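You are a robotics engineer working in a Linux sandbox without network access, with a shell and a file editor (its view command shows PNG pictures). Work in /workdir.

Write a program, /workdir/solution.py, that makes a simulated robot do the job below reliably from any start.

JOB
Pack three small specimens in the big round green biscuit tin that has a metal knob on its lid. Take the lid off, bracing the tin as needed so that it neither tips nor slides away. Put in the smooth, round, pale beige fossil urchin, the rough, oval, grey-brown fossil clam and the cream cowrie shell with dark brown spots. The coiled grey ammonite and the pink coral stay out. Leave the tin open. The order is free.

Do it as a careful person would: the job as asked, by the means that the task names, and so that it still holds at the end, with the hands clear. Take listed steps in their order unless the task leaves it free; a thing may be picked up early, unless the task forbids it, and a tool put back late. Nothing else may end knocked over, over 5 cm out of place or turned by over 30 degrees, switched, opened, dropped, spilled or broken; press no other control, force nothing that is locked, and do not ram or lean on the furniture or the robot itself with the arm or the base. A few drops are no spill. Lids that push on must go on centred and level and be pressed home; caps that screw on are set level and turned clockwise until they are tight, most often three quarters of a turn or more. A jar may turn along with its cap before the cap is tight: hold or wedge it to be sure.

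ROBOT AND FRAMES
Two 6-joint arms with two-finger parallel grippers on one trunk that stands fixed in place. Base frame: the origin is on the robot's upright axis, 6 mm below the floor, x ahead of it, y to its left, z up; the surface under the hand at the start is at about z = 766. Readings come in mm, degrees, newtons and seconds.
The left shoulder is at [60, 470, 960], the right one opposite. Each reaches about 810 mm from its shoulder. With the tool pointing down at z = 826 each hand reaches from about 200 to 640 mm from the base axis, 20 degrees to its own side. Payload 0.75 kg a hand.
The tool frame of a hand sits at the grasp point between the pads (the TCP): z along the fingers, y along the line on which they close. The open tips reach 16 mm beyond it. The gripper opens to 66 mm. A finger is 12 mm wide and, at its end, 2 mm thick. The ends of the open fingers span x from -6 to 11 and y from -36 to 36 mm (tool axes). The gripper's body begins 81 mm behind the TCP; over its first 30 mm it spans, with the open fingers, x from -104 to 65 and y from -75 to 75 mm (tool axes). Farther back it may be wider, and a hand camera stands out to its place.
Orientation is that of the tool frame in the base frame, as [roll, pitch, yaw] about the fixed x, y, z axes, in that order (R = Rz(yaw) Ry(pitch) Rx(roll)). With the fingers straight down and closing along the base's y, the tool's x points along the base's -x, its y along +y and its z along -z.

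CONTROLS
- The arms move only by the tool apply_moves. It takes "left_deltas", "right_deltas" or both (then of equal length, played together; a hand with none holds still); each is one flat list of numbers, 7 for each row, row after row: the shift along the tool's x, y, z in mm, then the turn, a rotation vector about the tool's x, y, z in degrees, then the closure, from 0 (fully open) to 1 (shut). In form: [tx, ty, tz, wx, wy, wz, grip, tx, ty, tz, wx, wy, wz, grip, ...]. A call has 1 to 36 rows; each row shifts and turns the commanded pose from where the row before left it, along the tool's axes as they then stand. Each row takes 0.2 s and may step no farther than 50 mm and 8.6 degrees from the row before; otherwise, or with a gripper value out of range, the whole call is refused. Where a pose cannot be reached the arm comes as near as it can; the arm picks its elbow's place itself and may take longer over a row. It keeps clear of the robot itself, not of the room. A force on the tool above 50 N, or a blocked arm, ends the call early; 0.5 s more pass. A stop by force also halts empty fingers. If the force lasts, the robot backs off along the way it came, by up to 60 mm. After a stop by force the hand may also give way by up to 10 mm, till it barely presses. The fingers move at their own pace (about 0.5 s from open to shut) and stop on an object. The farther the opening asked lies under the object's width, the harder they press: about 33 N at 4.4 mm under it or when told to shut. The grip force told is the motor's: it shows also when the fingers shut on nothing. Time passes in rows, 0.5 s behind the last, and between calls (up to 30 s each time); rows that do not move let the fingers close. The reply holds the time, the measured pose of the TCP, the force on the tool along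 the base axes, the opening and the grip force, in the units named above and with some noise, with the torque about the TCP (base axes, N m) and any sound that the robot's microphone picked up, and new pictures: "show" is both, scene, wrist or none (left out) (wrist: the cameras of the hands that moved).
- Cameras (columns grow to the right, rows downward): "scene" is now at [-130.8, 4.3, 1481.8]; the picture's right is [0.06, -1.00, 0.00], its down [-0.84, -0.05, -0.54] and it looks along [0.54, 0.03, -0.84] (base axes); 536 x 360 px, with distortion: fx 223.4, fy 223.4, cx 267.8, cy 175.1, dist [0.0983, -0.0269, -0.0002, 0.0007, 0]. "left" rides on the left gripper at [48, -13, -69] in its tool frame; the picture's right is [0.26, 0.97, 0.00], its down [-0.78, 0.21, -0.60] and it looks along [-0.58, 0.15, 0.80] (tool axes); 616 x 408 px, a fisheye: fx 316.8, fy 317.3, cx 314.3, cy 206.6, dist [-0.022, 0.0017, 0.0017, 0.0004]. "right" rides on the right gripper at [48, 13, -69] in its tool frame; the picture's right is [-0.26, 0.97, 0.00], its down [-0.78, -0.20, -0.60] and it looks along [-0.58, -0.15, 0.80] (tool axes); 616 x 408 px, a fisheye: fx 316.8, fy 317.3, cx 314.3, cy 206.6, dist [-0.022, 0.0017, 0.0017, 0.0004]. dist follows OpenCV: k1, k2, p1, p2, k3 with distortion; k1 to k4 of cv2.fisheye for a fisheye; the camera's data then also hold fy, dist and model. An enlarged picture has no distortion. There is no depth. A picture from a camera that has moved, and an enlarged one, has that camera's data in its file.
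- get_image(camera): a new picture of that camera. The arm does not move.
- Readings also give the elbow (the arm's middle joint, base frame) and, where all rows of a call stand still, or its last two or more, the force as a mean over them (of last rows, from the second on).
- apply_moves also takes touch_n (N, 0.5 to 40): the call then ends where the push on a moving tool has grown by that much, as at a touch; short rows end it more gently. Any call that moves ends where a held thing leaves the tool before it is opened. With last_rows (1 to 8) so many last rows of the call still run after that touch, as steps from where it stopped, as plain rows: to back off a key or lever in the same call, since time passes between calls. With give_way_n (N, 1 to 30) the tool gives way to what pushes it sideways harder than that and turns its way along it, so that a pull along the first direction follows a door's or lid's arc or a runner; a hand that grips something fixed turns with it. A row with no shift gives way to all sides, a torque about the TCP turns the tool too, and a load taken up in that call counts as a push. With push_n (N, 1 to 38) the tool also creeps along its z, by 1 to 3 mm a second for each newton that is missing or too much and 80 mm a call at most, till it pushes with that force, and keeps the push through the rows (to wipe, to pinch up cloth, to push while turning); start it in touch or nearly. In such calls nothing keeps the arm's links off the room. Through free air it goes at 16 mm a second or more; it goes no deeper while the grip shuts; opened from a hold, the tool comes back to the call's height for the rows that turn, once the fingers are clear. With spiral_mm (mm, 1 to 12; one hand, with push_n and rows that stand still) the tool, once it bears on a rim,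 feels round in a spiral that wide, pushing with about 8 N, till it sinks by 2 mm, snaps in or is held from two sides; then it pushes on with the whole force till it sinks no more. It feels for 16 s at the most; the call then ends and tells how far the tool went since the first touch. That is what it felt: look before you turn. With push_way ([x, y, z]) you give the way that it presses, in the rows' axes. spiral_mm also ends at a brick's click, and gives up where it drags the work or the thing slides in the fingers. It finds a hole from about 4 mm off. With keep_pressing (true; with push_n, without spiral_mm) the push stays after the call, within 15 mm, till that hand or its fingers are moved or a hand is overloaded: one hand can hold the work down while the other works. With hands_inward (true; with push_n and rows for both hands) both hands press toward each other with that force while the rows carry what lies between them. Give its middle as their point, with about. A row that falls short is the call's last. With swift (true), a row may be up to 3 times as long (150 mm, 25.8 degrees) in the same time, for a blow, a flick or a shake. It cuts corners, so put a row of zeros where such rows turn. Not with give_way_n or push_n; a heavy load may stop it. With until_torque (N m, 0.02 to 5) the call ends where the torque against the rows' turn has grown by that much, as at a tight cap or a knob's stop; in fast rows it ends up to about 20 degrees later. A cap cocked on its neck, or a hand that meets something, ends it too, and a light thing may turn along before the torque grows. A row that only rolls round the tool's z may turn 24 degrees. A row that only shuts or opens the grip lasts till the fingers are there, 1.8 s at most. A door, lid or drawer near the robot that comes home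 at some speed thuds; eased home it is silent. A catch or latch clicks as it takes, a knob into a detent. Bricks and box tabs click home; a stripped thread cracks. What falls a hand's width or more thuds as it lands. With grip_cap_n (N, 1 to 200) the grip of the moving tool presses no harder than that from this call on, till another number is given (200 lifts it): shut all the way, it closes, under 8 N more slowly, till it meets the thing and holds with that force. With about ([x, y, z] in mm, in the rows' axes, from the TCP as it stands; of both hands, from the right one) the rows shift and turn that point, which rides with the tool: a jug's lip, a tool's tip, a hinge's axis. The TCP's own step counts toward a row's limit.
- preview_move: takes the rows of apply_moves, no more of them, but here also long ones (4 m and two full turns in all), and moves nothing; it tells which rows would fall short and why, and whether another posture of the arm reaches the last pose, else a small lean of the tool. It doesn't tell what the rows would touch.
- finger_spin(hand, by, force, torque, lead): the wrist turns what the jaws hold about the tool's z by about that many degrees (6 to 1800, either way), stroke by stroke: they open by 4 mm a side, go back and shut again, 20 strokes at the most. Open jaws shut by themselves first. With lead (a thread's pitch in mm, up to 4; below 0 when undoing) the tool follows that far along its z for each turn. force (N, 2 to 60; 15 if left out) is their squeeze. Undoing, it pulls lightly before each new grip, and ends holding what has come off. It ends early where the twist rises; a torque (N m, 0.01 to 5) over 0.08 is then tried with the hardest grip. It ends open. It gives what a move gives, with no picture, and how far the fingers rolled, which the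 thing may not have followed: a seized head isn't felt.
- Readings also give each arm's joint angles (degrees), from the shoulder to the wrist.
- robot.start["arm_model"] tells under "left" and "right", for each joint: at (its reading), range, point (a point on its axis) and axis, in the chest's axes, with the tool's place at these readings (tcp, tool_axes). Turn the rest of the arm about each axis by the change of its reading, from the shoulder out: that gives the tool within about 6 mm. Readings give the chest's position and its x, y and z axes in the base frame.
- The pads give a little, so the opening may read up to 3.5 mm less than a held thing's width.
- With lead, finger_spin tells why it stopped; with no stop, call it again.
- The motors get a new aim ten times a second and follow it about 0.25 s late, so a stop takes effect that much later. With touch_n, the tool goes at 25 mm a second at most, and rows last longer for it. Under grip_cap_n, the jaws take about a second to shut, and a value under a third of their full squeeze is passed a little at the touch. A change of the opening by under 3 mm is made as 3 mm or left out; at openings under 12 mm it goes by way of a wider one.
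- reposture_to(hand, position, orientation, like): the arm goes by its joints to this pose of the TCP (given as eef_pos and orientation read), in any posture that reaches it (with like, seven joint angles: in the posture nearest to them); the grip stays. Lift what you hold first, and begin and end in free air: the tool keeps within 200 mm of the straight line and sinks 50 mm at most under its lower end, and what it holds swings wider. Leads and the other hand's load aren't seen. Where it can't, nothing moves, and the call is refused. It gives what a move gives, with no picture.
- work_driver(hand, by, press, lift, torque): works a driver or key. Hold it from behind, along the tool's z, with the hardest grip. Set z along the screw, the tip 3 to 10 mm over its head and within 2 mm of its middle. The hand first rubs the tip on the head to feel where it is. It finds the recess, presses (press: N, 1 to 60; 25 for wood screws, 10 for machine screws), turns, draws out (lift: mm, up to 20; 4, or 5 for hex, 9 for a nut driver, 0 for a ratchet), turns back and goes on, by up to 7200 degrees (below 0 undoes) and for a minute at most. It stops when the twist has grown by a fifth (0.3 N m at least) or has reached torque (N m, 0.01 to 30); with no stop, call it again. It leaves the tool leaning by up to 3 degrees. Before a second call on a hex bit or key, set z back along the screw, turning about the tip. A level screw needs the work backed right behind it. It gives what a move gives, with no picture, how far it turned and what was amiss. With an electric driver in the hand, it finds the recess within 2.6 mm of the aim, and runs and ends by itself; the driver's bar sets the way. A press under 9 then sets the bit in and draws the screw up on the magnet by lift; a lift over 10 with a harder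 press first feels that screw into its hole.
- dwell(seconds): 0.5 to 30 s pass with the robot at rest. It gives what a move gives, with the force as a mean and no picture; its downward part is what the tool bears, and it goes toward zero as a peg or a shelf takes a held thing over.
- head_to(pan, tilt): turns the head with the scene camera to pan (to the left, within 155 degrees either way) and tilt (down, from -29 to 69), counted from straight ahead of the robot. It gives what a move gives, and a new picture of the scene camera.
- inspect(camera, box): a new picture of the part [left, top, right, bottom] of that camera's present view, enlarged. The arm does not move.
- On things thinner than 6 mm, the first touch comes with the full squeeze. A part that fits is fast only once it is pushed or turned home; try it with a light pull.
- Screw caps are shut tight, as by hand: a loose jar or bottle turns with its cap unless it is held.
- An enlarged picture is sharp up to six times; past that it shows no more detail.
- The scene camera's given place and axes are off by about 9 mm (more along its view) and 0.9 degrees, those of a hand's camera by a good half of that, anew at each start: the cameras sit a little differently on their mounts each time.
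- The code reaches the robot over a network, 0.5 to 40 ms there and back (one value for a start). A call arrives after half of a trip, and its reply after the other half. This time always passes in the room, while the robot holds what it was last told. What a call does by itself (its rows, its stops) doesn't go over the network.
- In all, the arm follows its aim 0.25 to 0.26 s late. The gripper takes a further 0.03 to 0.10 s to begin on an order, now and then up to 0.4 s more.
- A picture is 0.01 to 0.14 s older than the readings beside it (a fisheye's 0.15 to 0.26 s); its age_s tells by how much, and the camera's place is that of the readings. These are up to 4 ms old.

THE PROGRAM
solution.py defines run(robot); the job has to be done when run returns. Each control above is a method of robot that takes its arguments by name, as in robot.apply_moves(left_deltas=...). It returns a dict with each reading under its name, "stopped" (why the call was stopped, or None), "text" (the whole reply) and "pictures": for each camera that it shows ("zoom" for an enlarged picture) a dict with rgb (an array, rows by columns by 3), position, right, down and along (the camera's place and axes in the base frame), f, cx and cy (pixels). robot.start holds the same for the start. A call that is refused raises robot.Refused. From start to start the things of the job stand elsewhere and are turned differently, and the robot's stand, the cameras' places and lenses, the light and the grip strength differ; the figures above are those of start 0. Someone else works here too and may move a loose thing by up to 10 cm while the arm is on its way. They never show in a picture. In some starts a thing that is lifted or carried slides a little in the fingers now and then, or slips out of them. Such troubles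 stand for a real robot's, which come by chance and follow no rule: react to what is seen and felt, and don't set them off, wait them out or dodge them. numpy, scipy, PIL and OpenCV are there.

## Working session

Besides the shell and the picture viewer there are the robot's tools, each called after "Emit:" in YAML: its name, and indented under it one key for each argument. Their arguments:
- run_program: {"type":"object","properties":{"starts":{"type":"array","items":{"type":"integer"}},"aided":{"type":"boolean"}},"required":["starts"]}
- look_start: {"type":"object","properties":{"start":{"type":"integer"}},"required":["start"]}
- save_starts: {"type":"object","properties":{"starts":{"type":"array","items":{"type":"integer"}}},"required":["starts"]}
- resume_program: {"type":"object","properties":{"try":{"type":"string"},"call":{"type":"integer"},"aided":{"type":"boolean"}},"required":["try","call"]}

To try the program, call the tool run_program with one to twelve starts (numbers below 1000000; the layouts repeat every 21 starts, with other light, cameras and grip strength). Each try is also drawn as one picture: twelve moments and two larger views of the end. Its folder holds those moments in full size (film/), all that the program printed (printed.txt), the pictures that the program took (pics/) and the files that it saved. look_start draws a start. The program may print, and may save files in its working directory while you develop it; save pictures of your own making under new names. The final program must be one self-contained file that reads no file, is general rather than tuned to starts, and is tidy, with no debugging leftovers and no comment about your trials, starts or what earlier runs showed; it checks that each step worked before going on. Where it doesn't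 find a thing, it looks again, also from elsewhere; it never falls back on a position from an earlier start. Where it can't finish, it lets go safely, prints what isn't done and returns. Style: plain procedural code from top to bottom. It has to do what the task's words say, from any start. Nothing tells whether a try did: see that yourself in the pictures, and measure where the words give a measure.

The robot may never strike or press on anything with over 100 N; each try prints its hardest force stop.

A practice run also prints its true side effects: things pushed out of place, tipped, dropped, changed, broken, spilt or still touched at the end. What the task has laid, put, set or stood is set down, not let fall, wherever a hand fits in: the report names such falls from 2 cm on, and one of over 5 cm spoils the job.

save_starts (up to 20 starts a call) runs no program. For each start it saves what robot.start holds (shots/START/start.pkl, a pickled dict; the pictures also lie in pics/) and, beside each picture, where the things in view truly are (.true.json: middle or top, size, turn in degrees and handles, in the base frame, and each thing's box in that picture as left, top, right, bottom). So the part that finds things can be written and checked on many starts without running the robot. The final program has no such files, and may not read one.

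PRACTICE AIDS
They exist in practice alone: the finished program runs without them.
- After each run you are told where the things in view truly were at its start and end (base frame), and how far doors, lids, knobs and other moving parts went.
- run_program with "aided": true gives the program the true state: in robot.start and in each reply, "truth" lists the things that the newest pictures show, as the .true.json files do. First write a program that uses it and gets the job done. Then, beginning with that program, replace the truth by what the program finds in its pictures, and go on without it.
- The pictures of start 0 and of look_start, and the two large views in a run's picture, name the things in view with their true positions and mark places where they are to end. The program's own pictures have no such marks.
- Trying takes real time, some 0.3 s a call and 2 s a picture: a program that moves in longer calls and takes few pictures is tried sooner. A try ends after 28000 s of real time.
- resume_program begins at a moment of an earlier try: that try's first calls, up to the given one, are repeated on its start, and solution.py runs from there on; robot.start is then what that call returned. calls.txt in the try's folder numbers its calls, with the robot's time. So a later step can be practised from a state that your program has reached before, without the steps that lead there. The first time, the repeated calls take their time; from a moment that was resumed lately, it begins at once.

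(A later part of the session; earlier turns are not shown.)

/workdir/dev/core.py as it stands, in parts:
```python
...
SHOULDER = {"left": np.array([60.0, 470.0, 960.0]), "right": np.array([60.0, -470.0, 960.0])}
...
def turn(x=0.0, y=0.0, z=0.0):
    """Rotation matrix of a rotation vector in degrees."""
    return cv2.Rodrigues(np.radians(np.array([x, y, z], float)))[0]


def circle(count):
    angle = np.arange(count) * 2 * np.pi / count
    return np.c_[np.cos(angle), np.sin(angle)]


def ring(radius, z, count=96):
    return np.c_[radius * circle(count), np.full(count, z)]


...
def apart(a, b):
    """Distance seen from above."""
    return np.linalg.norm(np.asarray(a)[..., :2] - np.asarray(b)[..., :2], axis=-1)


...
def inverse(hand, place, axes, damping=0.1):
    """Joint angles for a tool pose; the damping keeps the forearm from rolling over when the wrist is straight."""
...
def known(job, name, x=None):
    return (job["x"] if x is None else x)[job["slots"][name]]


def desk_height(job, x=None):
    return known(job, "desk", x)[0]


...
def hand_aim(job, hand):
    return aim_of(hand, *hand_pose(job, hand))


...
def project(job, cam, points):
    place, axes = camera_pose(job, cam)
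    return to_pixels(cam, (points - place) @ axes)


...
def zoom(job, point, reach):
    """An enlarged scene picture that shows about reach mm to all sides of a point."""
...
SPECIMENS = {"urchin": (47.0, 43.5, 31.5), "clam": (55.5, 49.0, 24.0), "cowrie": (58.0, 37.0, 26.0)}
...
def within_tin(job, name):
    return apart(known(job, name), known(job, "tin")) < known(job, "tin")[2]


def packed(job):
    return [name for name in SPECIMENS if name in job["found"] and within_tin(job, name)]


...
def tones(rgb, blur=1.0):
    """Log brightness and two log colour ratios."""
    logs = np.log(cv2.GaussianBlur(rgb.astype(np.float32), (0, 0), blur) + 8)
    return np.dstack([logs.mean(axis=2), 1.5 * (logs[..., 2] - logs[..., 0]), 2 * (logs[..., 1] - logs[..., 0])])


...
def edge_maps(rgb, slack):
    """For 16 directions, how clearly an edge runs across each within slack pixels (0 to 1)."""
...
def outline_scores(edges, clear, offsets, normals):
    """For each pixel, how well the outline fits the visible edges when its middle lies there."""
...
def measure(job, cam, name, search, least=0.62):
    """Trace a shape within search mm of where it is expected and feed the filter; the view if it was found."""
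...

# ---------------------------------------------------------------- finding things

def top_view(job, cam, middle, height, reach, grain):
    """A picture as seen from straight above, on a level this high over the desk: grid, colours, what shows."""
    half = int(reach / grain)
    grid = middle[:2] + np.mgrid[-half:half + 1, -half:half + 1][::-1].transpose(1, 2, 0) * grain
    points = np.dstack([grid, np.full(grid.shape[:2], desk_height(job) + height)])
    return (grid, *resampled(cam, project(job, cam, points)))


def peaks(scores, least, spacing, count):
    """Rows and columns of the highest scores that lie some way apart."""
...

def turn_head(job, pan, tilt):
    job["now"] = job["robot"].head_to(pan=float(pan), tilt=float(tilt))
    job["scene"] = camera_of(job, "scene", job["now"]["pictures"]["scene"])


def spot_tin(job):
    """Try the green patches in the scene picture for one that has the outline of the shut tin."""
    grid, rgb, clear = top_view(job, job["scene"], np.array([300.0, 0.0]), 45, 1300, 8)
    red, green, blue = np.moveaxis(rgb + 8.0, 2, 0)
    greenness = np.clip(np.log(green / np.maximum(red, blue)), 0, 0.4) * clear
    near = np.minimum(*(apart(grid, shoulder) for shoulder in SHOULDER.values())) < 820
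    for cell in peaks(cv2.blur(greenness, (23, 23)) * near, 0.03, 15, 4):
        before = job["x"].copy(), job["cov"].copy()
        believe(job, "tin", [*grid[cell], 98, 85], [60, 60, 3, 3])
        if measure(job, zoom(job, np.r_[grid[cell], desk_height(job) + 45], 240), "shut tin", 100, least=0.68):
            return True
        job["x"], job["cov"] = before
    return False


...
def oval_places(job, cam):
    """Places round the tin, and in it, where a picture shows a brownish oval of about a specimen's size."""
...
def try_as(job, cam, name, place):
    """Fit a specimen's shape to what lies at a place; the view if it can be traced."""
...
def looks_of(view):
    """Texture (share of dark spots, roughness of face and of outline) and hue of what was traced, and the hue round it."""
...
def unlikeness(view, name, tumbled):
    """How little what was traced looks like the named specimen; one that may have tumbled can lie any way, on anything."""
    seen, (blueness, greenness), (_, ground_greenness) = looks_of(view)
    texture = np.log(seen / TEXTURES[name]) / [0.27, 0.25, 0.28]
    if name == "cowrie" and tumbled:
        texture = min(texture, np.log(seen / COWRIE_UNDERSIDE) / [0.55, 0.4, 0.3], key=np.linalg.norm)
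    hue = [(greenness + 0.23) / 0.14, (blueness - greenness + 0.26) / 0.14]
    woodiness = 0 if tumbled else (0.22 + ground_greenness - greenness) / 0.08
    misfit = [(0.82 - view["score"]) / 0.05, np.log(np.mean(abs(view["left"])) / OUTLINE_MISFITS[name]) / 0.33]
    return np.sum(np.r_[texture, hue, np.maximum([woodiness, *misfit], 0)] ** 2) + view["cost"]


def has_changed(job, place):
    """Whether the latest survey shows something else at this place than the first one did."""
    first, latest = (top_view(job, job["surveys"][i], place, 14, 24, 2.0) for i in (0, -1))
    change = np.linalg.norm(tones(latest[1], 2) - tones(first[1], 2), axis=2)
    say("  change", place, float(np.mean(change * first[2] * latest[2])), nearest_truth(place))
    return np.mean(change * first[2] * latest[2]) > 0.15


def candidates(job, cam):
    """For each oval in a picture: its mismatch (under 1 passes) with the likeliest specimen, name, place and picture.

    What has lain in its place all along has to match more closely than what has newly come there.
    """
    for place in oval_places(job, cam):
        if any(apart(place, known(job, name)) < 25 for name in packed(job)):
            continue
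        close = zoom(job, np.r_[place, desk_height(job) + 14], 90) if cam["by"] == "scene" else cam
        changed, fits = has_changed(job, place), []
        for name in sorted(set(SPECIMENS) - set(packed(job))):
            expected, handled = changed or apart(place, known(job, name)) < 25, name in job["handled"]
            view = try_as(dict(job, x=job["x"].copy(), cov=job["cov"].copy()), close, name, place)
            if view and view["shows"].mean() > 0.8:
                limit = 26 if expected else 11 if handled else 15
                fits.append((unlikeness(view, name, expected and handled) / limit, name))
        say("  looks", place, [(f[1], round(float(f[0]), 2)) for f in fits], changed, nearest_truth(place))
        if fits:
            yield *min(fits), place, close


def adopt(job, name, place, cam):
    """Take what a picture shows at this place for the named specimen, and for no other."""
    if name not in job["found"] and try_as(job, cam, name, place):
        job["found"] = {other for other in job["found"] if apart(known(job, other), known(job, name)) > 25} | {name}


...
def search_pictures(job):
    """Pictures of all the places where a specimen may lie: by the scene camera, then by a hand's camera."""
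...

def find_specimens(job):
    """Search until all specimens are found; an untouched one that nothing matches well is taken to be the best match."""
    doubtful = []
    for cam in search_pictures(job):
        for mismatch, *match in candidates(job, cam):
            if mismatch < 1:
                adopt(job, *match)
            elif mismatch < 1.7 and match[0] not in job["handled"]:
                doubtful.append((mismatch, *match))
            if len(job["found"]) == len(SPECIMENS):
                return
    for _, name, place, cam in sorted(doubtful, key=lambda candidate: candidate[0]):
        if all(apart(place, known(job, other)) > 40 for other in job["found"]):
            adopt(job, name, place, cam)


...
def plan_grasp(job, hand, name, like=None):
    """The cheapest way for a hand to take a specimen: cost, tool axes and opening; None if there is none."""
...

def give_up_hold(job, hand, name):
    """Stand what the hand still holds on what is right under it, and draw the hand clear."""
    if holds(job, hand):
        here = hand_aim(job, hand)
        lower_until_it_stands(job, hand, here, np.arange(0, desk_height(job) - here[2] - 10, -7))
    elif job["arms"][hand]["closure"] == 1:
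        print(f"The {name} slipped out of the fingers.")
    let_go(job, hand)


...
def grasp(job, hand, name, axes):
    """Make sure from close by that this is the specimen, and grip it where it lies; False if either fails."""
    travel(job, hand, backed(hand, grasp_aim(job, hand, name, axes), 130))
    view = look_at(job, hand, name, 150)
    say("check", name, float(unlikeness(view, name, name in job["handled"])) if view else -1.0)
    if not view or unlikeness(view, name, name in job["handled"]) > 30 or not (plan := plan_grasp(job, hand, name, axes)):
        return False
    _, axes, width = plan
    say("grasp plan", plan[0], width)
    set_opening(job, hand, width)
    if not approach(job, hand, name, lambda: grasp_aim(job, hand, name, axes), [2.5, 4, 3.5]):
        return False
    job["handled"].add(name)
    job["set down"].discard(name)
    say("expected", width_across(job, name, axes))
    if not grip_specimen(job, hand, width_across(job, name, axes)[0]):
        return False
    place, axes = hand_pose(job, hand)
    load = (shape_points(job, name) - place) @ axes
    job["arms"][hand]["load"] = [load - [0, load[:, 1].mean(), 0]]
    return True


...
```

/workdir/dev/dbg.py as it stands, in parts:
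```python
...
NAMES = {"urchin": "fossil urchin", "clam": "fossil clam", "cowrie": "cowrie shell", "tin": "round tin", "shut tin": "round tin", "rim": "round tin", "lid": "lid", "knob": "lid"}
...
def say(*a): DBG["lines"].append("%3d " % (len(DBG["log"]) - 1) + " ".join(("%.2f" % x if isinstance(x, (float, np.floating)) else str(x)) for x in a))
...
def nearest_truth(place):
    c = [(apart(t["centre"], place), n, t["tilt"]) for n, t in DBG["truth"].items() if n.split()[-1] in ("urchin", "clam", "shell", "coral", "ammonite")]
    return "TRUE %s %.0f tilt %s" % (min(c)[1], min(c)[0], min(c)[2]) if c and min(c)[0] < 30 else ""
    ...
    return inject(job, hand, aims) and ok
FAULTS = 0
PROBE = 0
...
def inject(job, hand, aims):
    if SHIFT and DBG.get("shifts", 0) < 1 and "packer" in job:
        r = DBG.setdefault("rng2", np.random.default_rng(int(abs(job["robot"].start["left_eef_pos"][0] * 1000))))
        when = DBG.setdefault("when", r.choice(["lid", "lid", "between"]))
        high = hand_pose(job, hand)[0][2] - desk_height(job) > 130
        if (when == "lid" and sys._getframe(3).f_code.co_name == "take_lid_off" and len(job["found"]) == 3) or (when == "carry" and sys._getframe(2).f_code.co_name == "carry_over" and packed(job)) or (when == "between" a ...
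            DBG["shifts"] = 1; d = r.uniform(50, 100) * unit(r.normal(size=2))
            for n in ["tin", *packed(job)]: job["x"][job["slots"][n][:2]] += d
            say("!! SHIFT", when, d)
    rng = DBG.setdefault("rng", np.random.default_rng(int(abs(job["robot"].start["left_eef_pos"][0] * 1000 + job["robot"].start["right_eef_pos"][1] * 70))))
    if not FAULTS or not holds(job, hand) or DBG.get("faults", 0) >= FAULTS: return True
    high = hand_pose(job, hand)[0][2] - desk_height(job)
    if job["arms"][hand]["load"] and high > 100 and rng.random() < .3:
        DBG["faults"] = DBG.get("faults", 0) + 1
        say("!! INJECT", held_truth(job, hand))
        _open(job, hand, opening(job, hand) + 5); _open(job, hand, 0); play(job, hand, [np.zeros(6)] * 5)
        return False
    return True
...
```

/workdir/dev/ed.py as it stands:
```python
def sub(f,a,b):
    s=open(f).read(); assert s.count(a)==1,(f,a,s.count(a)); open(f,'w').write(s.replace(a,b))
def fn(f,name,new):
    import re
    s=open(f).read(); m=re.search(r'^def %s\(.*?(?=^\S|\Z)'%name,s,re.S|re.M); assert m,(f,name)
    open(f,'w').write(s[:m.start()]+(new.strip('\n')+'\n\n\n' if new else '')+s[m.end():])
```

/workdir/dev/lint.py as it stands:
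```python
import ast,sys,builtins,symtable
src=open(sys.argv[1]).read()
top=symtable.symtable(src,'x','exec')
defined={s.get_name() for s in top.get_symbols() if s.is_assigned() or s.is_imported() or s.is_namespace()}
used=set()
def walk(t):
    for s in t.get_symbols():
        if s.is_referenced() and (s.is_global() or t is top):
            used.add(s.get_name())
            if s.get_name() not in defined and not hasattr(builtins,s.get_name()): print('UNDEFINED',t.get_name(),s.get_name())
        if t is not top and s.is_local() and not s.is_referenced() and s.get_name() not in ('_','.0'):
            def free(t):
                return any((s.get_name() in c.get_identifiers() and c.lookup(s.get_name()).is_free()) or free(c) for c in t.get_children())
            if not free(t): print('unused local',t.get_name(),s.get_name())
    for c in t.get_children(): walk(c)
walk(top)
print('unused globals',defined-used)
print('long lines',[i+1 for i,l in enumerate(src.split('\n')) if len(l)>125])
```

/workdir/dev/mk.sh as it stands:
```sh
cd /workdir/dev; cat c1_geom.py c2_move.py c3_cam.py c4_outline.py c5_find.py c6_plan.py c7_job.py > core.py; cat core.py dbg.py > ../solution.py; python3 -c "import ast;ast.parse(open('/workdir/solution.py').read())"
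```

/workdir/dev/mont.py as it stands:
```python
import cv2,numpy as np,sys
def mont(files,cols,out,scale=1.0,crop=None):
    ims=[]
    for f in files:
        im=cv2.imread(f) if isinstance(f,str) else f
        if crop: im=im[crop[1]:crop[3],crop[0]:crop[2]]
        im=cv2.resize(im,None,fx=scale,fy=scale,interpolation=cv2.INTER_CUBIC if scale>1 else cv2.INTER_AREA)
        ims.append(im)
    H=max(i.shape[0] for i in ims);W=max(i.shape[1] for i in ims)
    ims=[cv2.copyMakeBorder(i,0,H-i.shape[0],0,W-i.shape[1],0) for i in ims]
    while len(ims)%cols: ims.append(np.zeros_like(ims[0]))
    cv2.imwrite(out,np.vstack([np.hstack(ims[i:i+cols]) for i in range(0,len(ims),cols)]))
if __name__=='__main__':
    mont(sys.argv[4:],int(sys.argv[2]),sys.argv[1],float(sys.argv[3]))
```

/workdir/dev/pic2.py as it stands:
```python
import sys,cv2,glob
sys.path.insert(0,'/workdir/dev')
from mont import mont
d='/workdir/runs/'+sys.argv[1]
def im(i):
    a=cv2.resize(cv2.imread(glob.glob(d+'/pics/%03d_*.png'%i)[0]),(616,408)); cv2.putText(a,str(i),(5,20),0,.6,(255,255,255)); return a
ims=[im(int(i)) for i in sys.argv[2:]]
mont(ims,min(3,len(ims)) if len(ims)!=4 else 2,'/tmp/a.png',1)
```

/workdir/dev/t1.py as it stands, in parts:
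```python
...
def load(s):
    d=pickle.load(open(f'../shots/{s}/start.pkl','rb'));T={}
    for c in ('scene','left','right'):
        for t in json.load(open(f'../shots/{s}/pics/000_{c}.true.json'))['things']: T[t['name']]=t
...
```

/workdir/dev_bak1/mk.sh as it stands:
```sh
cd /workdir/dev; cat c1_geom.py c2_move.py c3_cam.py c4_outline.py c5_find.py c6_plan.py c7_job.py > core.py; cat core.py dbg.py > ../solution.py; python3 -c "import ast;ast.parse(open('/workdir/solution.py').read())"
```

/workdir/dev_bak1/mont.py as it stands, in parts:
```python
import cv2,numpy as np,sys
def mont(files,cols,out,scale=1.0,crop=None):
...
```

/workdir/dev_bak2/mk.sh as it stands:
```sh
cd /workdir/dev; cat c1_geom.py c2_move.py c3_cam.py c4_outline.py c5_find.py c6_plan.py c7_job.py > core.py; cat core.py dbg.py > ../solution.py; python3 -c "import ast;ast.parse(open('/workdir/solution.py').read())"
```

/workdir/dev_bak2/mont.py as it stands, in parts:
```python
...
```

```bash
cd /workdir; bash dev/mk.sh; cat > dev/slips2.py <<'E'
import glob,re,collections
for d in sorted(glob.glob('/workdir/runs/0*')):
    try: L=open(d+'/dbg.txt').read().split('\n')
    except: continue
    out=[];cur=None
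    for i,l in enumerate(L):
        m=re.search(r'grip (.) 0.00 -> ([\d.]+) ([\d.]+)',l)
        if m and float(m[2])>5: cur=[m[1],round(float(m[2])),round(float(m[3])),0,''];out.append(cur)
        elif ' move ' in l and cur: cur[3]+=not cur[4]
        if 'left the tool' in l and cur and not any('INJECT' in x for x in L[i-2:i]): cur[4]='SLIP@%d'%cur[3]
    print(d.split('/')[-1].replace('_start','/'),' '.join('%s%d/%d%s'%(c[0],c[1],c[2],c[4]) for c in out))
E
python3 dev/slips2.py > /tmp/s.txt; grep -c . /tmp/s.txt; grep SLIP /tmp/s.txt; python3 - <<'E'
import re,collections
c=collections.Counter()
for l in open('/tmp/s.txt'):
    for m in re.finditer(r' [lr](\d+)/(\d+)(SLIP)?',l):
        k=('lid' if int(m[1])<24 else 'spec', min(int(m[2])//8*8,32)); c[k,bool(m[3])]+=1
print(sorted(c.items()))
E
grep -n "GRIP" dev/c1_geom.py
```

```text
96
009/17 r20/33 r35/33 r44/33 r47/33SLIP@0
011/0 l20/33SLIP@2 l20/33 l20/33 l46/10 l37/10 l42/10
013/11 l20/20 l43/11SLIP@0 l48/11 l36/12 l41/11
014/23 l20/33 l36/10 l45/10SLIP@0 l52/10
015/11 l20/20 l48/11 l36/11 l42/11 l42/7SLIP@0
015/17 r20/33 r35/10 r60/9 r44/9 r61/10 r64/10 r46/10 r47/10SLIP@0 r47/10 r40/9
015/20 r20/33 r46/10 r42/9SLIP@0 r42/10 l39/10 r39/10 r44/10SLIP@0 r42/10 r45/10
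019/36 l20/23 r41/12SLIP@0 r46/12 r40/11 l39/11 r37/11
019/38 r20/28 r42/11 r34/11SLIP@0 r47/11 r34/11
019/41 r20/33 r42/10SLIP@0 r46/10 r40/10 l38/9 r39/10
019/43 l20/33 l46/10SLIP@0 l38/10 l46/10SLIP@8 l46/10 r46/10 r42/10SLIP@15 r20/9
020/36 l20/23 r41/23SLIP@0 r46/23 r44/23 l39/22 r37/23
020/38 r20/28 r42/24SLIP@0 r35/25 r47/25 r42/24
020/43 l20/33 l37/22 l52/23 r41/23 l44/22SLIP@0 l39/22
021/47 l20/32 l38/11 l43/12 l45/11SLIP@0 l45/12
021/53 l20/33 l42/10SLIP@0 l48/9SLIP@0 l36/10 l49/10
022/54 l20/32 l35/10 l46/10 l50/9SLIP@1 l51/10
022/56 l20/28 l43/10SLIP@0 l38/10 l50/10 l43/10
[((('lid', 8), False), 1), ((('lid', 16), False), 15), ((('lid', 24), False), 23), ((('lid', 32), False), 53), ((('lid', 32), True), 1), ((('spec', 0), True), 1), ((('spec', 8), False), 244), ((('spec', 8), True), 16), ((('spec', 16), False), 15), ((('spec', 16), True), 2), ((('spec', 24), False), 10), ((('spec', 24), True), 1), ((('spec', 32), False), 5), ((('spec', 32), True), 1)]
24:LID_GRIP, SPECIMEN_GRIP = 200, 12
```

```bash
cd /workdir/dev; cat off.py; cat > t17.py <<'E'
from off import *
import json
M=pickle.load(open('/workdir/runs/024_start114/meas.pkl','rb'))
r=[m for m in M if m['name']=='rim' and m['cam']['by']=='left' and not m['job']['arms']['left']['load']][0]
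for n in (172,174,177,245,278):
    job=copy.deepcopy(r['job']); job['found']=set(); job['handled']={'clam','cowrie'}
    J=json.load(open('/workdir/runs/023_start114/pics/%d_left.json'%n))
    A=np.array([J['right'],J['down'],J['along']]).T@r['cam']['axes'].T
    P=np.array(J['position'])-A@r['cam']['place']
    cam=dict(r['cam'],rgb=cv2.imread('/workdir/runs/023_start114/pics/%d_left.png'%n)[...,::-1].copy(),joints=inverse('left',P,A))
    print(n,bool(measure(job,cam,'rim',20)))
    for p in oval_places(job,cam):
        if apart(p,known(job,'tin'))>100: continue
        for name in SPECIMENS:
            j=copy.deepcopy(job); v=try_as(j,cam,name,p)
            print('  ',p,name,v and ('%.2f'%v['shows'].mean(),round(float(unlikeness(v,name,True)),1),[list(np.round(a,4)) for a in looks_of(v)][:2],round(v['score'],2),round(float(v['cost']),1),round(float(np.mean(abs(v['left']))),2)))
E
python3 t17.py | sed 's/np.float[0-9]*//g'
```

```text
import sys, pickle, glob, copy; sys.path.insert(0,'/workdir/dev')
import core
from core import *
from mont import mont
np.set_printoptions(suppress=True, precision=2, linewidth=200)
LAST={}
def _rep(job,view,name,result): LAST['view']=view; return result
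core.report=_rep; core.say=lambda *a:None; core.note_looks=lambda *a:None; core.note_room=lambda *a:None
NAMES = {"urchin": "fossil urchin", "clam": "fossil clam", "cowrie": "cowrie shell"}
def thumb(view,text,size=130):
    im=view['rgb'][...,::-1].copy(); im[view['clear']==0]//=2; k=size/im.shape[0]; im=cv2.resize(im,(size,size),interpolation=cv2.INTER_AREA)
    for p,s in zip(view['edge'],view['shows']):
        if s: cv2.circle(im,tuple(int(v) for v in (p+.5)*k),0,(0,0,255),-1)
    for i,t in enumerate(text.split('\n')): cv2.putText(im,t,(1,10+i*(size-14)),0,.36,(255,255,255))
    return im
172 True
   [614.04  -2.83] urchin ('1.00', 31.7, [[(0.0058), (0.0103), (0.3334)], [(-0.4409), (-0.1566)]], 0.74, 1.4, 0.8)
   [614.04  -2.83] clam ('1.00', 2.3, [[(0.0067), (0.011), (0.277)], [(-0.4447), (-0.1583)]], 0.8, 0.5, 0.26)
   [614.04  -2.83] cowrie ('1.00', 23.1, [[(0.0051), (0.0091), (0.3576)], [(-0.4347), (-0.151)]], 0.79, 1.5, 1.01)
   [617.64  81.77] urchin ('1.00', 140.7, [[(0.0728), (0.0247), (0.2295)], [(-0.5116), (-0.2244)]], 0.77, 2.9, 0.41)
   [617.64  81.77] clam ('0.99', 74.9, [[(0.0743), (0.0243), (0.2701)], [(-0.513), (-0.225)]], 0.81, 1.5, 0.45)
   [617.64  81.77] cowrie ('1.00', 3.9, [[(0.0795), (0.0255), (0.233)], [(-0.5122), (-0.2258)]], 0.81, 1.9, 0.55)
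   [646.44  43.97] urchin None
   [646.44  43.97] clam None
   [646.44  43.97] cowrie None
174 True
   [615.01  -2.54] urchin ('1.00', 34.5, [[(0.0057), (0.0085), (0.3321)], [(-0.4237), (-0.1495)]], 0.74, 1.4, 1.11)
   [615.01  -2.54] clam ('0.99', 4.6, [[(0.0065), (0.0105), (0.2829)], [(-0.4254), (-0.1518)]], 0.81, 1.7, 0.53)
   [615.01  -2.54] cowrie ('0.99', 26.4, [[(0.0057), (0.0087), (0.4645)], [(-0.4253), (-0.1499)]], 0.77, 2.0, 0.94)
   [618.61  80.26] urchin ('1.00', 148.3, [[(0.0776), (0.0212), (0.2797)], [(-0.503), (-0.2197)]], 0.79, 1.1, 0.88)
   [618.61  80.26] clam ('0.99', 73.3, [[(0.0746), (0.0216), (0.3264)], [(-0.5043), (-0.2206)]], 0.81, 1.0, 0.6)
   [618.61  80.26] cowrie ('1.00', 6.3, [[(0.0757), (0.0227), (0.2899)], [(-0.5049), (-0.2208)]], 0.82, 2.1, 0.44)
   [643.81  42.46] urchin None
   [643.81  42.46] clam None
   [643.81  42.46] cowrie ('0.99', 41.1, [[(0.0052), (0.0068), (0.2825)], [(-0.1572), (0.0749)]], 0.64, 2.2, 0.77)
177 True
   [615.49  -3.58] urchin ('1.00', 26.8, [[(0.0054), (0.0099), (0.3151)], [(-0.452), (-0.1608)]], 0.75, 1.2, 0.71)
   [615.49  -3.58] clam ('1.00', 8.7, [[(0.0054), (0.0107), (0.1787)], [(-0.4525), (-0.1624)]], 0.82, 0.5, 0.29)
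   [615.49  -3.58] cowrie ('1.00', 20.6, [[(0.0054), (0.0096), (0.3345)], [(-0.4488), (-0.1559)]], 0.8, 1.4, 0.98)
   [619.09  77.42] urchin ('0.82', 158.5, [[(0.0861), (0.0267), (0.25)], [(-0.5426), (-0.2372)]], 0.74, 0.8, 0.43)
   [619.09  77.42] clam ('0.76', 86.1, [[(0.0857), (0.0264), (0.2799)], [(-0.544), (-0.2385)]], 0.76, 0.7, 0.36)
   [619.09  77.42] cowrie ('0.78', 4.0, [[(0.0841), (0.0259), (0.2327)], [(-0.5425), (-0.2356)]], 0.77, 1.3, 0.62)
245 True
   [614.05  -2.77] urchin ('1.00', 36.9, [[(0.0055), (0.0095), (0.3277)], [(-0.4408), (-0.1549)]], 0.73, 1.5, 1.16)
   [614.05  -2.77] clam ('1.00', 3.9, [[(0.0055), (0.0108), (0.3262)], [(-0.4451), (-0.1571)]], 0.8, 0.5, 0.28)
   [614.05  -2.77] cowrie ('1.00', 22.8, [[(0.0055), (0.0084), (0.3371)], [(-0.4372), (-0.1516)]], 0.79, 1.4, 1.02)
   [617.65  81.83] urchin ('1.00', 139.1, [[(0.0697), (0.024), (0.2611)], [(-0.5099), (-0.2254)]], 0.78, 2.9, 0.45)
   [617.65  81.83] clam ('1.00', 73.5, [[(0.0703), (0.0244), (0.2142)], [(-0.5099), (-0.2256)]], 0.81, 1.7, 0.4)
   [617.65  81.83] cowrie ('0.99', 4.5, [[(0.0722), (0.0256), (0.2328)], [(-0.5079), (-0.2246)]], 0.81, 1.6, 0.46)
   [605.05 132.23] urchin None
   [605.05 132.23] clam None
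   [605.05 132.23] cowrie None
278 True
   [614.25  -2.86] urchin ('1.00', 23.1, [[(0.0054), (0.0096), (0.2783)], [(-0.4425), (-0.157)]], 0.73, 1.8, 0.61)
   [614.25  -2.86] clam ('1.00', 9.8, [[(0.0062), (0.0114), (0.2611)], [(-0.4448), (-0.1605)]], 0.79, 2.0, 0.79)
   [614.25  -2.86] cowrie ('1.00', 22.4, [[(0.005), (0.0083), (0.3084)], [(-0.436), (-0.1516)]], 0.77, 1.3, 0.88)
   [617.85  81.74] urchin ('1.00', 132.0, [[(0.0726), (0.0218), (0.184)], [(-0.5136), (-0.2263)]], 0.77, 3.3, 0.41)
   [617.85  81.74] clam ('0.99', 70.8, [[(0.0715), (0.0226), (0.3344)], [(-0.5121), (-0.2258)]], 0.81, 1.3, 0.51)
   [617.85  81.74] cowrie ('1.00', 4.0, [[(0.0744), (0.0251), (0.2001)], [(-0.5071), (-0.2244)]], 0.81, 1.9, 0.51)
   [567.45 112.34] urchin None
   [567.45 112.34] clam None
   [567.45 112.34] cowrie None
```

```bash
cd /workdir; cat > dev/pic3.py <<'E'
import sys,cv2,glob
sys.path.insert(0,'/workdir/dev')
from mont import mont
d='/workdir/runs/'+sys.argv[1]
F=[f for f in sorted(glob.glob(d+'/pics/*.png')) if int(sys.argv[2])<=int(f.split('/')[-1][:3])<=int(sys.argv[3])]
def im(f):
    a=cv2.resize(cv2.imread(f),(210,140),interpolation=cv2.INTER_AREA); cv2.putText(a,f.split('/')[-1][:5],(3,14),0,.5,(255,255,0)); return a
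mont([im(f) for f in F],9,'/tmp/a.png',1)
E
python3 dev/pic3.py 023_start114 131 340
```

```text
(no output)
```

View /tmp/a.png

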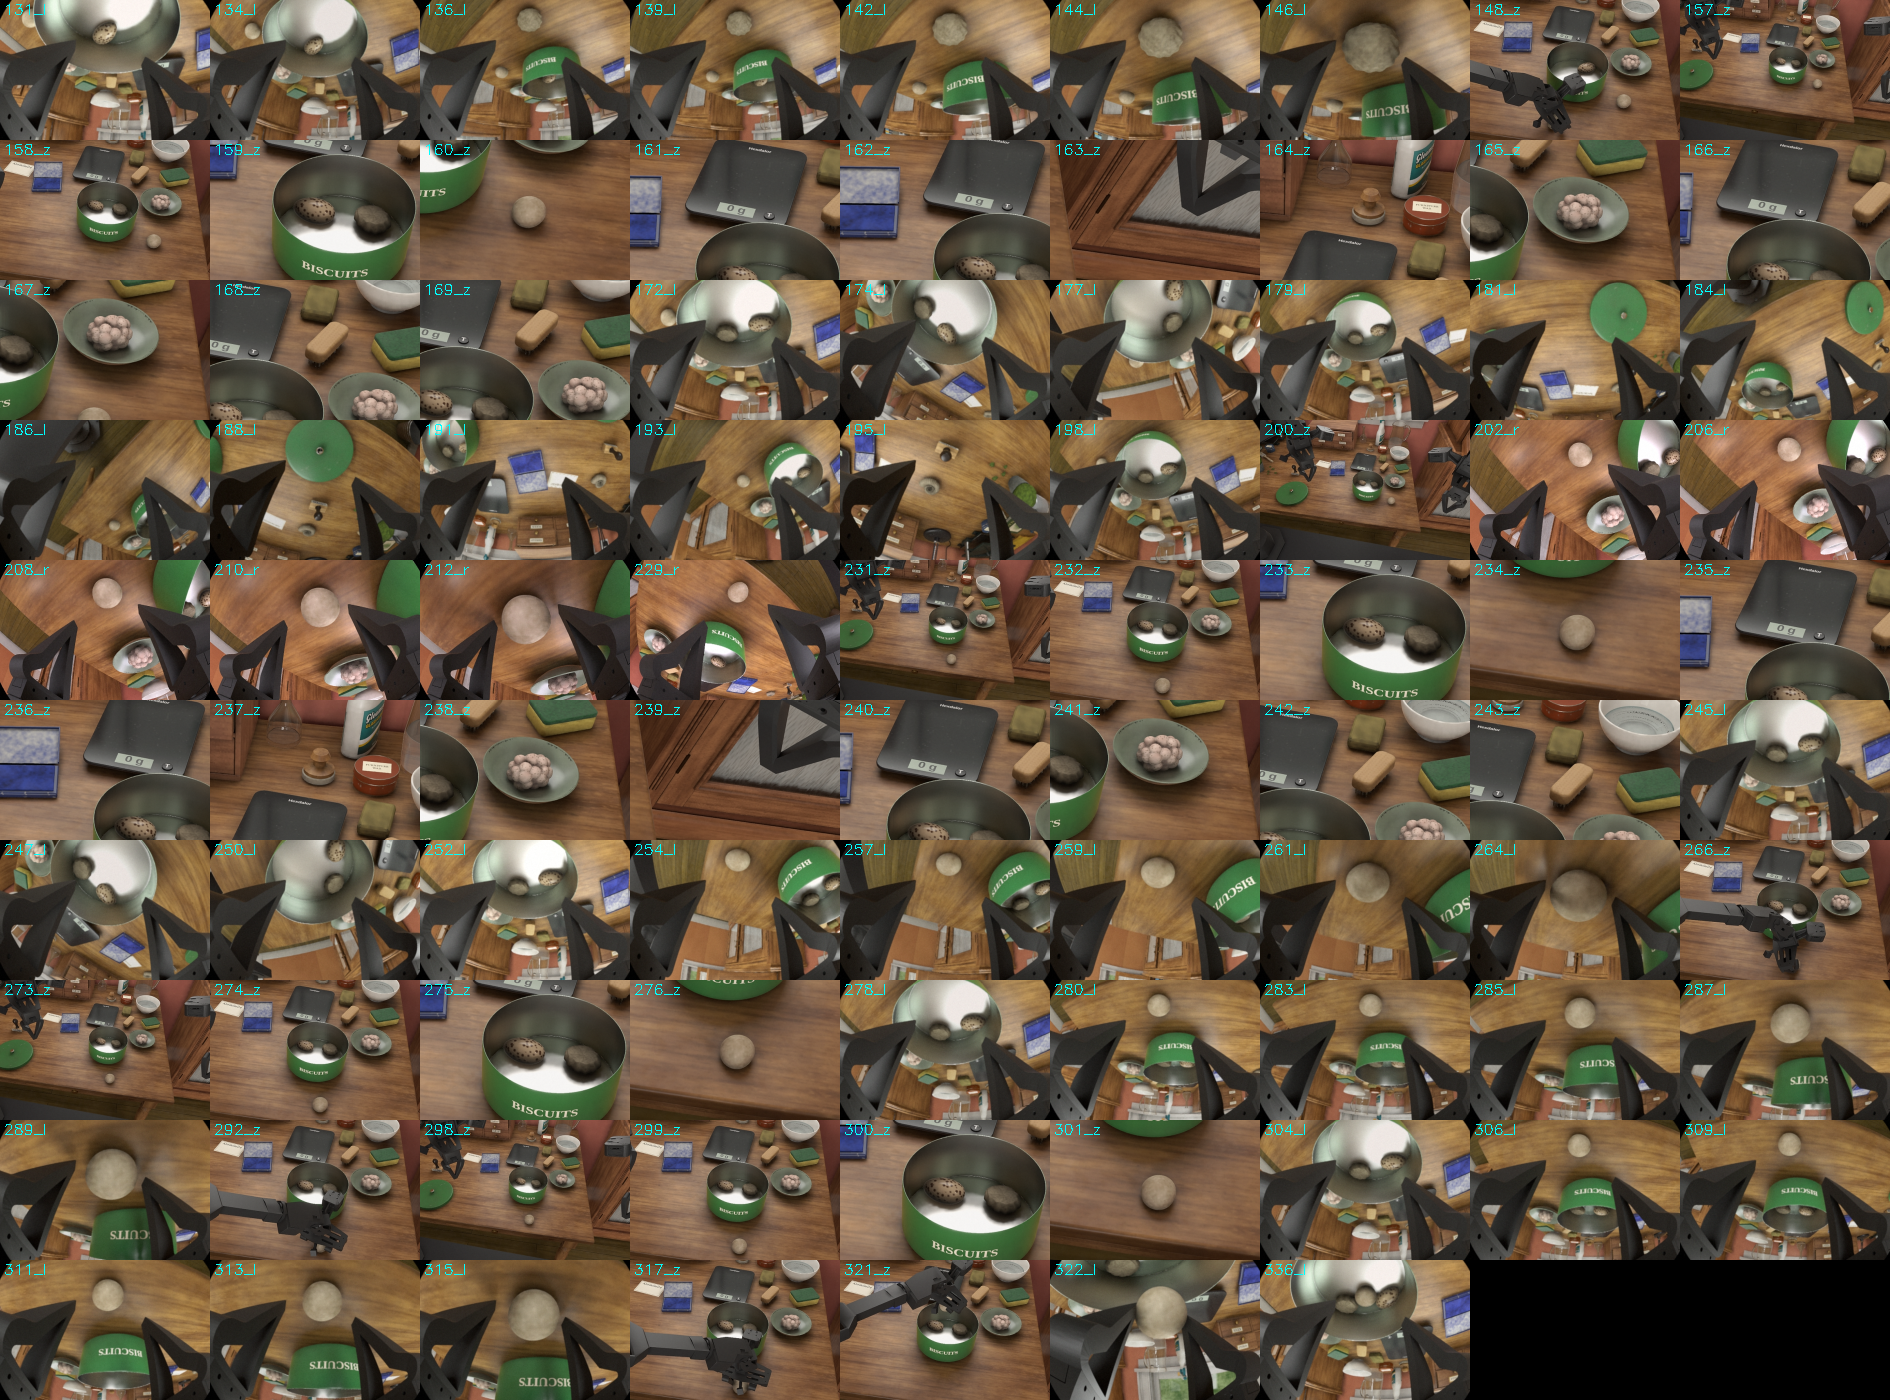

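```bash
cd /workdir/dev; sed -e 's/for n in (172,174,177,245,278)/for n in (177,250,247,179,193,198)/' -e "s/>100: continue/<100: continue/" -e "s/for name in SPECIMENS:/for name in ['clam']:/" -e "s/            print('  ',p,name,v and (/            v and unlikeness(v,name,True)<32 and print('  ',p,name,round(float(unlikeness(v,name,False)),1),v and (/" t17.py > /tmp/t17b.py; PYTHONPATH=. python3 /tmp/t17b.py | sed 's/np.float[0-9]*//g'; python3 pic2.py 023_start114 250 12 231
```

```text
Traceback (most recent call last):
  File "/tmp/t17b.py", line 1, in <module>
    from off import *
  File "/workdir/dev/off.py", line 2, in <module>
    import core
  File "/workdir/dev/core.py", line 7, in <module>
    import cv2
ModuleNotFoundError: No module named 'cv2'
```

View /tmp/a.png

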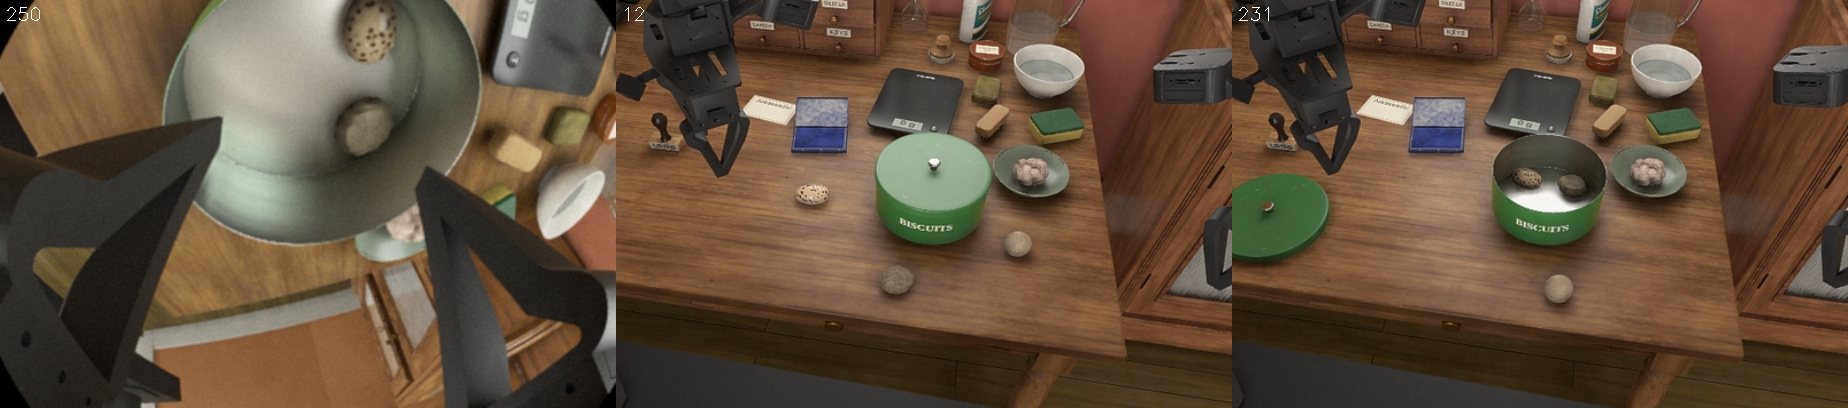

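```bash
cd /workdir/dev; cp /tmp/t17b.py t17b.py; python3 t17b.py | sed 's/np.float[0-9]*//g'; python3 - <<'E'
import json,glob,numpy as np
rows=[]
for s in sorted(glob.glob('/workdir/shots/*'),key=lambda s:int(s.split('/')[-1])):
    T={}
    for f in glob.glob(s+'/pics/*.true.json'):
        for t in json.load(open(f))['things']:
            if 'centre' in t: T[t['name']]=np.array(t['centre'][:2])
    if 'round tin' not in T: continue
    d=lambda n: np.linalg.norm(T[n]-T['round tin']) if n in T else np.nan
    sh=lambda n: min(np.linalg.norm(T[n]-[60,470*k]) for k in (1,-1)) if n in T else np.nan
    am=[n for n in T if 'ammonite' in n.lower() and 'label' not in n and 'card' not in n]
    rows.append([d('fossil urchin'),d('fossil clam'),d('cowrie shell'),d(am[0]) if am else np.nan,sh('fossil urchin'),sh('fossil clam'),sh('cowrie shell')])
r=np.array(rows);print(np.nanmin(r,0).round(),np.nanmax(r,0).round())
E
```

```text
177 True
   [ 498.49 -134.98] clam 22.1 ('0.52', 22.1, [[(0.005), (0.005), (0.1808)], [(-0.4176), (-0.1759)]], 0.77, 0.7, 0.27)
   [770.29  77.42] clam 33.4 ('0.73', 26.8, [[(0.0102), (0.0109), (0.2328)], [(-0.0066), (0.0346)]], 0.65, 3.3, 0.76)
250 True
   [768.56  77.2 ] clam 29.2 ('0.78', 22.9, [[(0.0114), (0.0119), (0.2612)], [(-0.007), (0.0372)]], 0.67, 3.2, 0.7)
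247 True
   [ 672.67 -144.65] clam 63.7 ('0.99', 25.9, [[(0.0218), (0.0117), (0.4726)], [(-0.3195), (-0.1997)]], 0.72, 2.3, 0.79)
179 True
   [ 675.88 -152.29] clam 66.9 ('0.88', 24.8, [[(0.0113), (0.0084), (0.5904)], [(-0.318), (-0.2)]], 0.68, 1.5, 0.95)
   [1032.28   69.11] clam 28.6 ('0.59', 23.7, [[(0.0152), (0.0085), (0.4298)], [(-0.8159), (-0.4099)]], 0.7, 1.2, 0.91)
193 True
   [ 500.1  -119.41] clam 18.4 ('1.00', 18.4, [[(0.005), (0.0051), (0.2012)], [(-0.4264), (-0.1734)]], 0.86, 0.3, 0.27)
   [775.5  114.59] clam 27.6 ('0.41', 25.0, [[(0.0157), (0.0182), (0.3428)], [(-0.0245), (0.094)]], 0.7, 0.7, 0.71)
   [ 701.7  -159.01] clam 55.4 ('0.80', 20.0, [[(0.0085), (0.008), (0.4582)], [(-0.3188), (-0.1998)]], 0.66, 1.5, 0.7)
   [ 674.7  -142.81] clam 57.9 ('0.82', 22.1, [[(0.0079), (0.0086), (0.4507)], [(-0.3166), (-0.1986)]], 0.69, 2.2, 1.05)
198 True
   [ 668.89 -145.06] clam 64.5 ('0.91', 20.5, [[(0.0075), (0.0085), (0.4319)], [(-0.325), (-0.2057)]], 0.69, 2.5, 0.93)
[148. 157. 176.  nan 341. 263. 245.] [293. 281. 278.  nan 686. 566. 542.]<stdin>:13: RuntimeWarning: All-NaN slice encountered
```

```bash
cd /workdir/dev; python3 - <<'E'
from ed import *
fn('c5_find.py','oval_places','''def hue_misfit(blueness, greenness):
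    """How far a colour is from the specimens' beige, in spreads of what light and cameras make of it."""
    return np.hypot(greenness + 0.23, blueness - greenness + 0.27) / 0.15


def oval_places(job, cam):
    """Places round the tin, and in it, where a picture shows a brownish oval of about a specimen's size."""
    grain, tin = 1.8, known(job, "tin")
    grid, rgb, clear = top_view(job, cam, tin, 14, 520, grain)
    edges, ways = edge_maps(rgb, 1), circle(32)
    ovals = [(r, r, 0) for r in (22, 25, 28)] + [(a, b, h) for a, b in ((30, 20), (29, 24)) for h in range(0, 180, 20)]
    scores = 0
    for a, b, heading in ovals:
        axes = turn(z=heading)[:2, :2]
        scores = np.maximum(scores, outline_scores(edges, clear, ways * [a, b] @ axes.T / grain, ways * [b, a] @ axes.T))
    scores -= 0.08 * np.maximum(hue_misfit(*np.moveaxis(tones(rgb, 4), 2, 0)[1:]) - 2, 0)
    likely = (clear > 0) & (apart(grid, tin) < 490) & (from_shoulders(grid) < 780)
    return [grid[cell] for cell in peaks(scores * likely, 0.5, 30 / grain, 12)]
''')
sub('c5_find.py','''    near = np.minimum(*(apart(grid, shoulder) for shoulder in SHOULDER.values())) < 820
    for cell in peaks(cv2.blur(greenness, (23, 23)) * near, 0.03, 15, 4):''','''    for cell in peaks(cv2.blur(greenness, (23, 23)) * (from_shoulders(grid) < 820), 0.03, 15, 4):''')
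sub('c5_find.py','''def turn_head(''','''def from_shoulders(places):
    return np.minimum(*(apart(places, shoulder) for shoulder in SHOULDER.values()))


def turn_head(''')
sub('c5_find.py','''    hue = [(greenness + 0.23) / 0.14, (blueness - greenness + 0.26) / 0.14]
''','''    hue = hue_misfit(blueness, greenness)
''')
fn('c5_find.py','candidates','''def candidates(job, cam):
    """For each oval in a picture: its mismatch with the likeliest specimen, that one's name, the place and a picture.

    A specimen that got lost is expected in the tin or where something has changed; one laid in the tin stays there.
    """
    tin = known(job, "tin")
    laid_in = {name for name in job["set down"] if within_tin(job, name)}
    for place in oval_places(job, cam):
        if any(apart(place, known(job, name)) < 25 for name in packed(job)):
            continue
        close = zoom(job, np.r_[place, desk_height(job) + 14], 90) if cam["by"] == "scene" else cam
        inside, changed, fits = apart(place, tin) < tin[2], has_changed(job, place), []
        for name in sorted(set(SPECIMENS) - set(packed(job)) - (set() if inside else laid_in)):
            expected, handled = inside or changed or apart(place, known(job, name)) < 25, name in job["handled"]
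            view = try_as(dict(job, x=job["x"].copy(), cov=job["cov"].copy()), close, name, place)
            if view and view["shows"].mean() > 0.8:
                fits.append((unlikeness(view, name, expected and handled) * (2 if handled and not expected else 1), name))
        say("  looks", place, [(f[1], round(float(f[0]), 1)) for f in fits], changed, nearest_truth(place))
        if fits:
            yield *min(fits), place, close
''')
fn('c5_find.py','find_specimens','''def find_specimens(job):
    """Search until all specimens are found; a doubtful match counts only if the whole search shows no better one."""
    doubtful = []
    for cam in search_pictures(job):
        for mismatch, *match in sorted(candidates(job, cam), key=lambda candidate: candidate[0]):
            if mismatch < GOOD_MATCH:
                adopt(job, *match)
            elif mismatch < DOUBTFUL_MATCH:
                doubtful.append((mismatch, *match))
        if len(job["found"]) == len(SPECIMENS):
            return
    for _, name, place, cam in sorted(doubtful, key=lambda candidate: candidate[0]):
        if all(apart(place, known(job, other)) > 35 for other in job["found"]):
            adopt(job, name, place, cam)
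''')
sub('c5_find.py','''# ---------------------------------------------------------------- finding things

''','''# ---------------------------------------------------------------- finding things

GOOD_MATCH, DOUBTFUL_MATCH, NO_MATCH = 14, 26, 30


''')
sub('c7_job.py','''    if not view or unlikeness(view, name, name in job["handled"]) > 30 or not (plan := plan_grasp(job, hand, name, axes)):
        return False
''','''    if not view or unlikeness(view, name, name in job["handled"]) > NO_MATCH:
        return False
    if not (plan := plan_grasp(job, hand, name, axes)):
        return False
''')
sub('c7_job.py','''        give_up_hold(job, hand, name)
    return True
''','''        give_up_hold(job, hand, name)
        if apart(hand_aim(job, hand), known(job, "tin")) < known(job, "tin")[2] + 45:
            job["found"] -= set(packed(job))  # what lay in the tin may have been knocked aside
    return True
''')
sub('dbg.py','''    if job["arms"][hand]["load"] and high > 100 and rng.random() < .3:''','''    if job["arms"][hand]["load"] and high > 100 and rng.random() < .3 + .3 * len(packed(job)):''')
E
sed -i 's/^FAULTS = 0/FAULTS = 1/' dbg.py; bash mk.sh; python3 lint.py core.py | grep -v 'unused local' | head
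cat > t18.py <<'E'
from off import *
from multiprocessing import Pool
cv2.setNumThreads(1)
def work(d):
    M=pickle.load(open(d+'/meas.pkl','rb'))
    R=[r for r in M if r['name']=='shut tin' and r['cam']['by']=='scene'][:3][-1:]+[r for r in M if r['name']=='shut tin' and r['cam']['by']!='scene'][:1]
    out=[]
    for r in R:
        P=oval_places(r['job'],r['cam'])
        for n,tn in NAMES.items():
            t=r['truth'].get(tn)
            if not t: continue
            px=project(r['job'],r['cam'],t['centre']+ring(35,0)).astype(int); h,w=r['cam']['clear'].shape
            if px.min()<0 or px[:,0].max()>=w or px[:,1].max()>=h or not r['cam']['clear'][px[:,1],px[:,0]].all(): continue
            k=[i for i,p in enumerate(P) if apart(p,t['centre'])<30]
            out.append((d.split('/')[-1],r['call'],r['cam']['by'],n,k[0] if k else 99,t['centre'],len(P)))
    return out
D={}
for d in sorted(glob.glob('/workdir/runs/0*/meas.pkl')):
    d=d[:-9]
    if d.split('/')[-1]>='014': D[d.split('start')[1]]=d
with Pool(2) as P: O=sum(P.map(work,list(D.values()),1),[])
import collections
print(sorted(collections.Counter(o[4] for o in O).items()), np.mean([o[-1] for o in O]))
for o in O:
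    if o[4]>4: print(o)
E
timeout 550 python3 t18.py
```

```text
UNDEFINED calibrate_mount say
UNDEFINED measure report
UNDEFINED has_changed say
UNDEFINED has_changed nearest_truth
UNDEFINED candidates say
UNDEFINED candidates nearest_truth
UNDEFINED foot_in_picture say
UNDEFINED bare_desk note_room
UNDEFINED plan_packing say
UNDEFINED plan_lid say
[(0, 81), (1, 64), (2, 26), (3, 9), (4, 1), (5, 3), (6, 1), (99, 5)] 11.642105263157895
('014_start24', 19, 'left', 'clam', 99, [317.0, 67.0, 782.0], 12)
('016_start25', 12, 'scene', 'cowrie', 5, [424.0, 237.0, 781.0], 12)
('019_start39', 12, 'scene', 'clam', 99, [155.0, 715.0, 777.0], 12)
('019_start40', 12, 'scene', 'cowrie', 5, [432.0, 259.0, 763.0], 12)
('021_start45', 19, 'left', 'clam', 99, [317.0, 67.0, 782.0], 12)
('021_start50', 20, 'right', 'cowrie', 99, [418.0, 215.0, 778.0], 12)
('022_start55', 12, 'scene', 'cowrie', 6, [483.0, 226.0, 767.0], 12)
('022_start56', 20, 'left', 'urchin', 5, [298.0, -34.0, 774.0], 12)
('022_start60', 12, 'scene', 'clam', 99, [155.0, 715.0, 777.0], 12)
```

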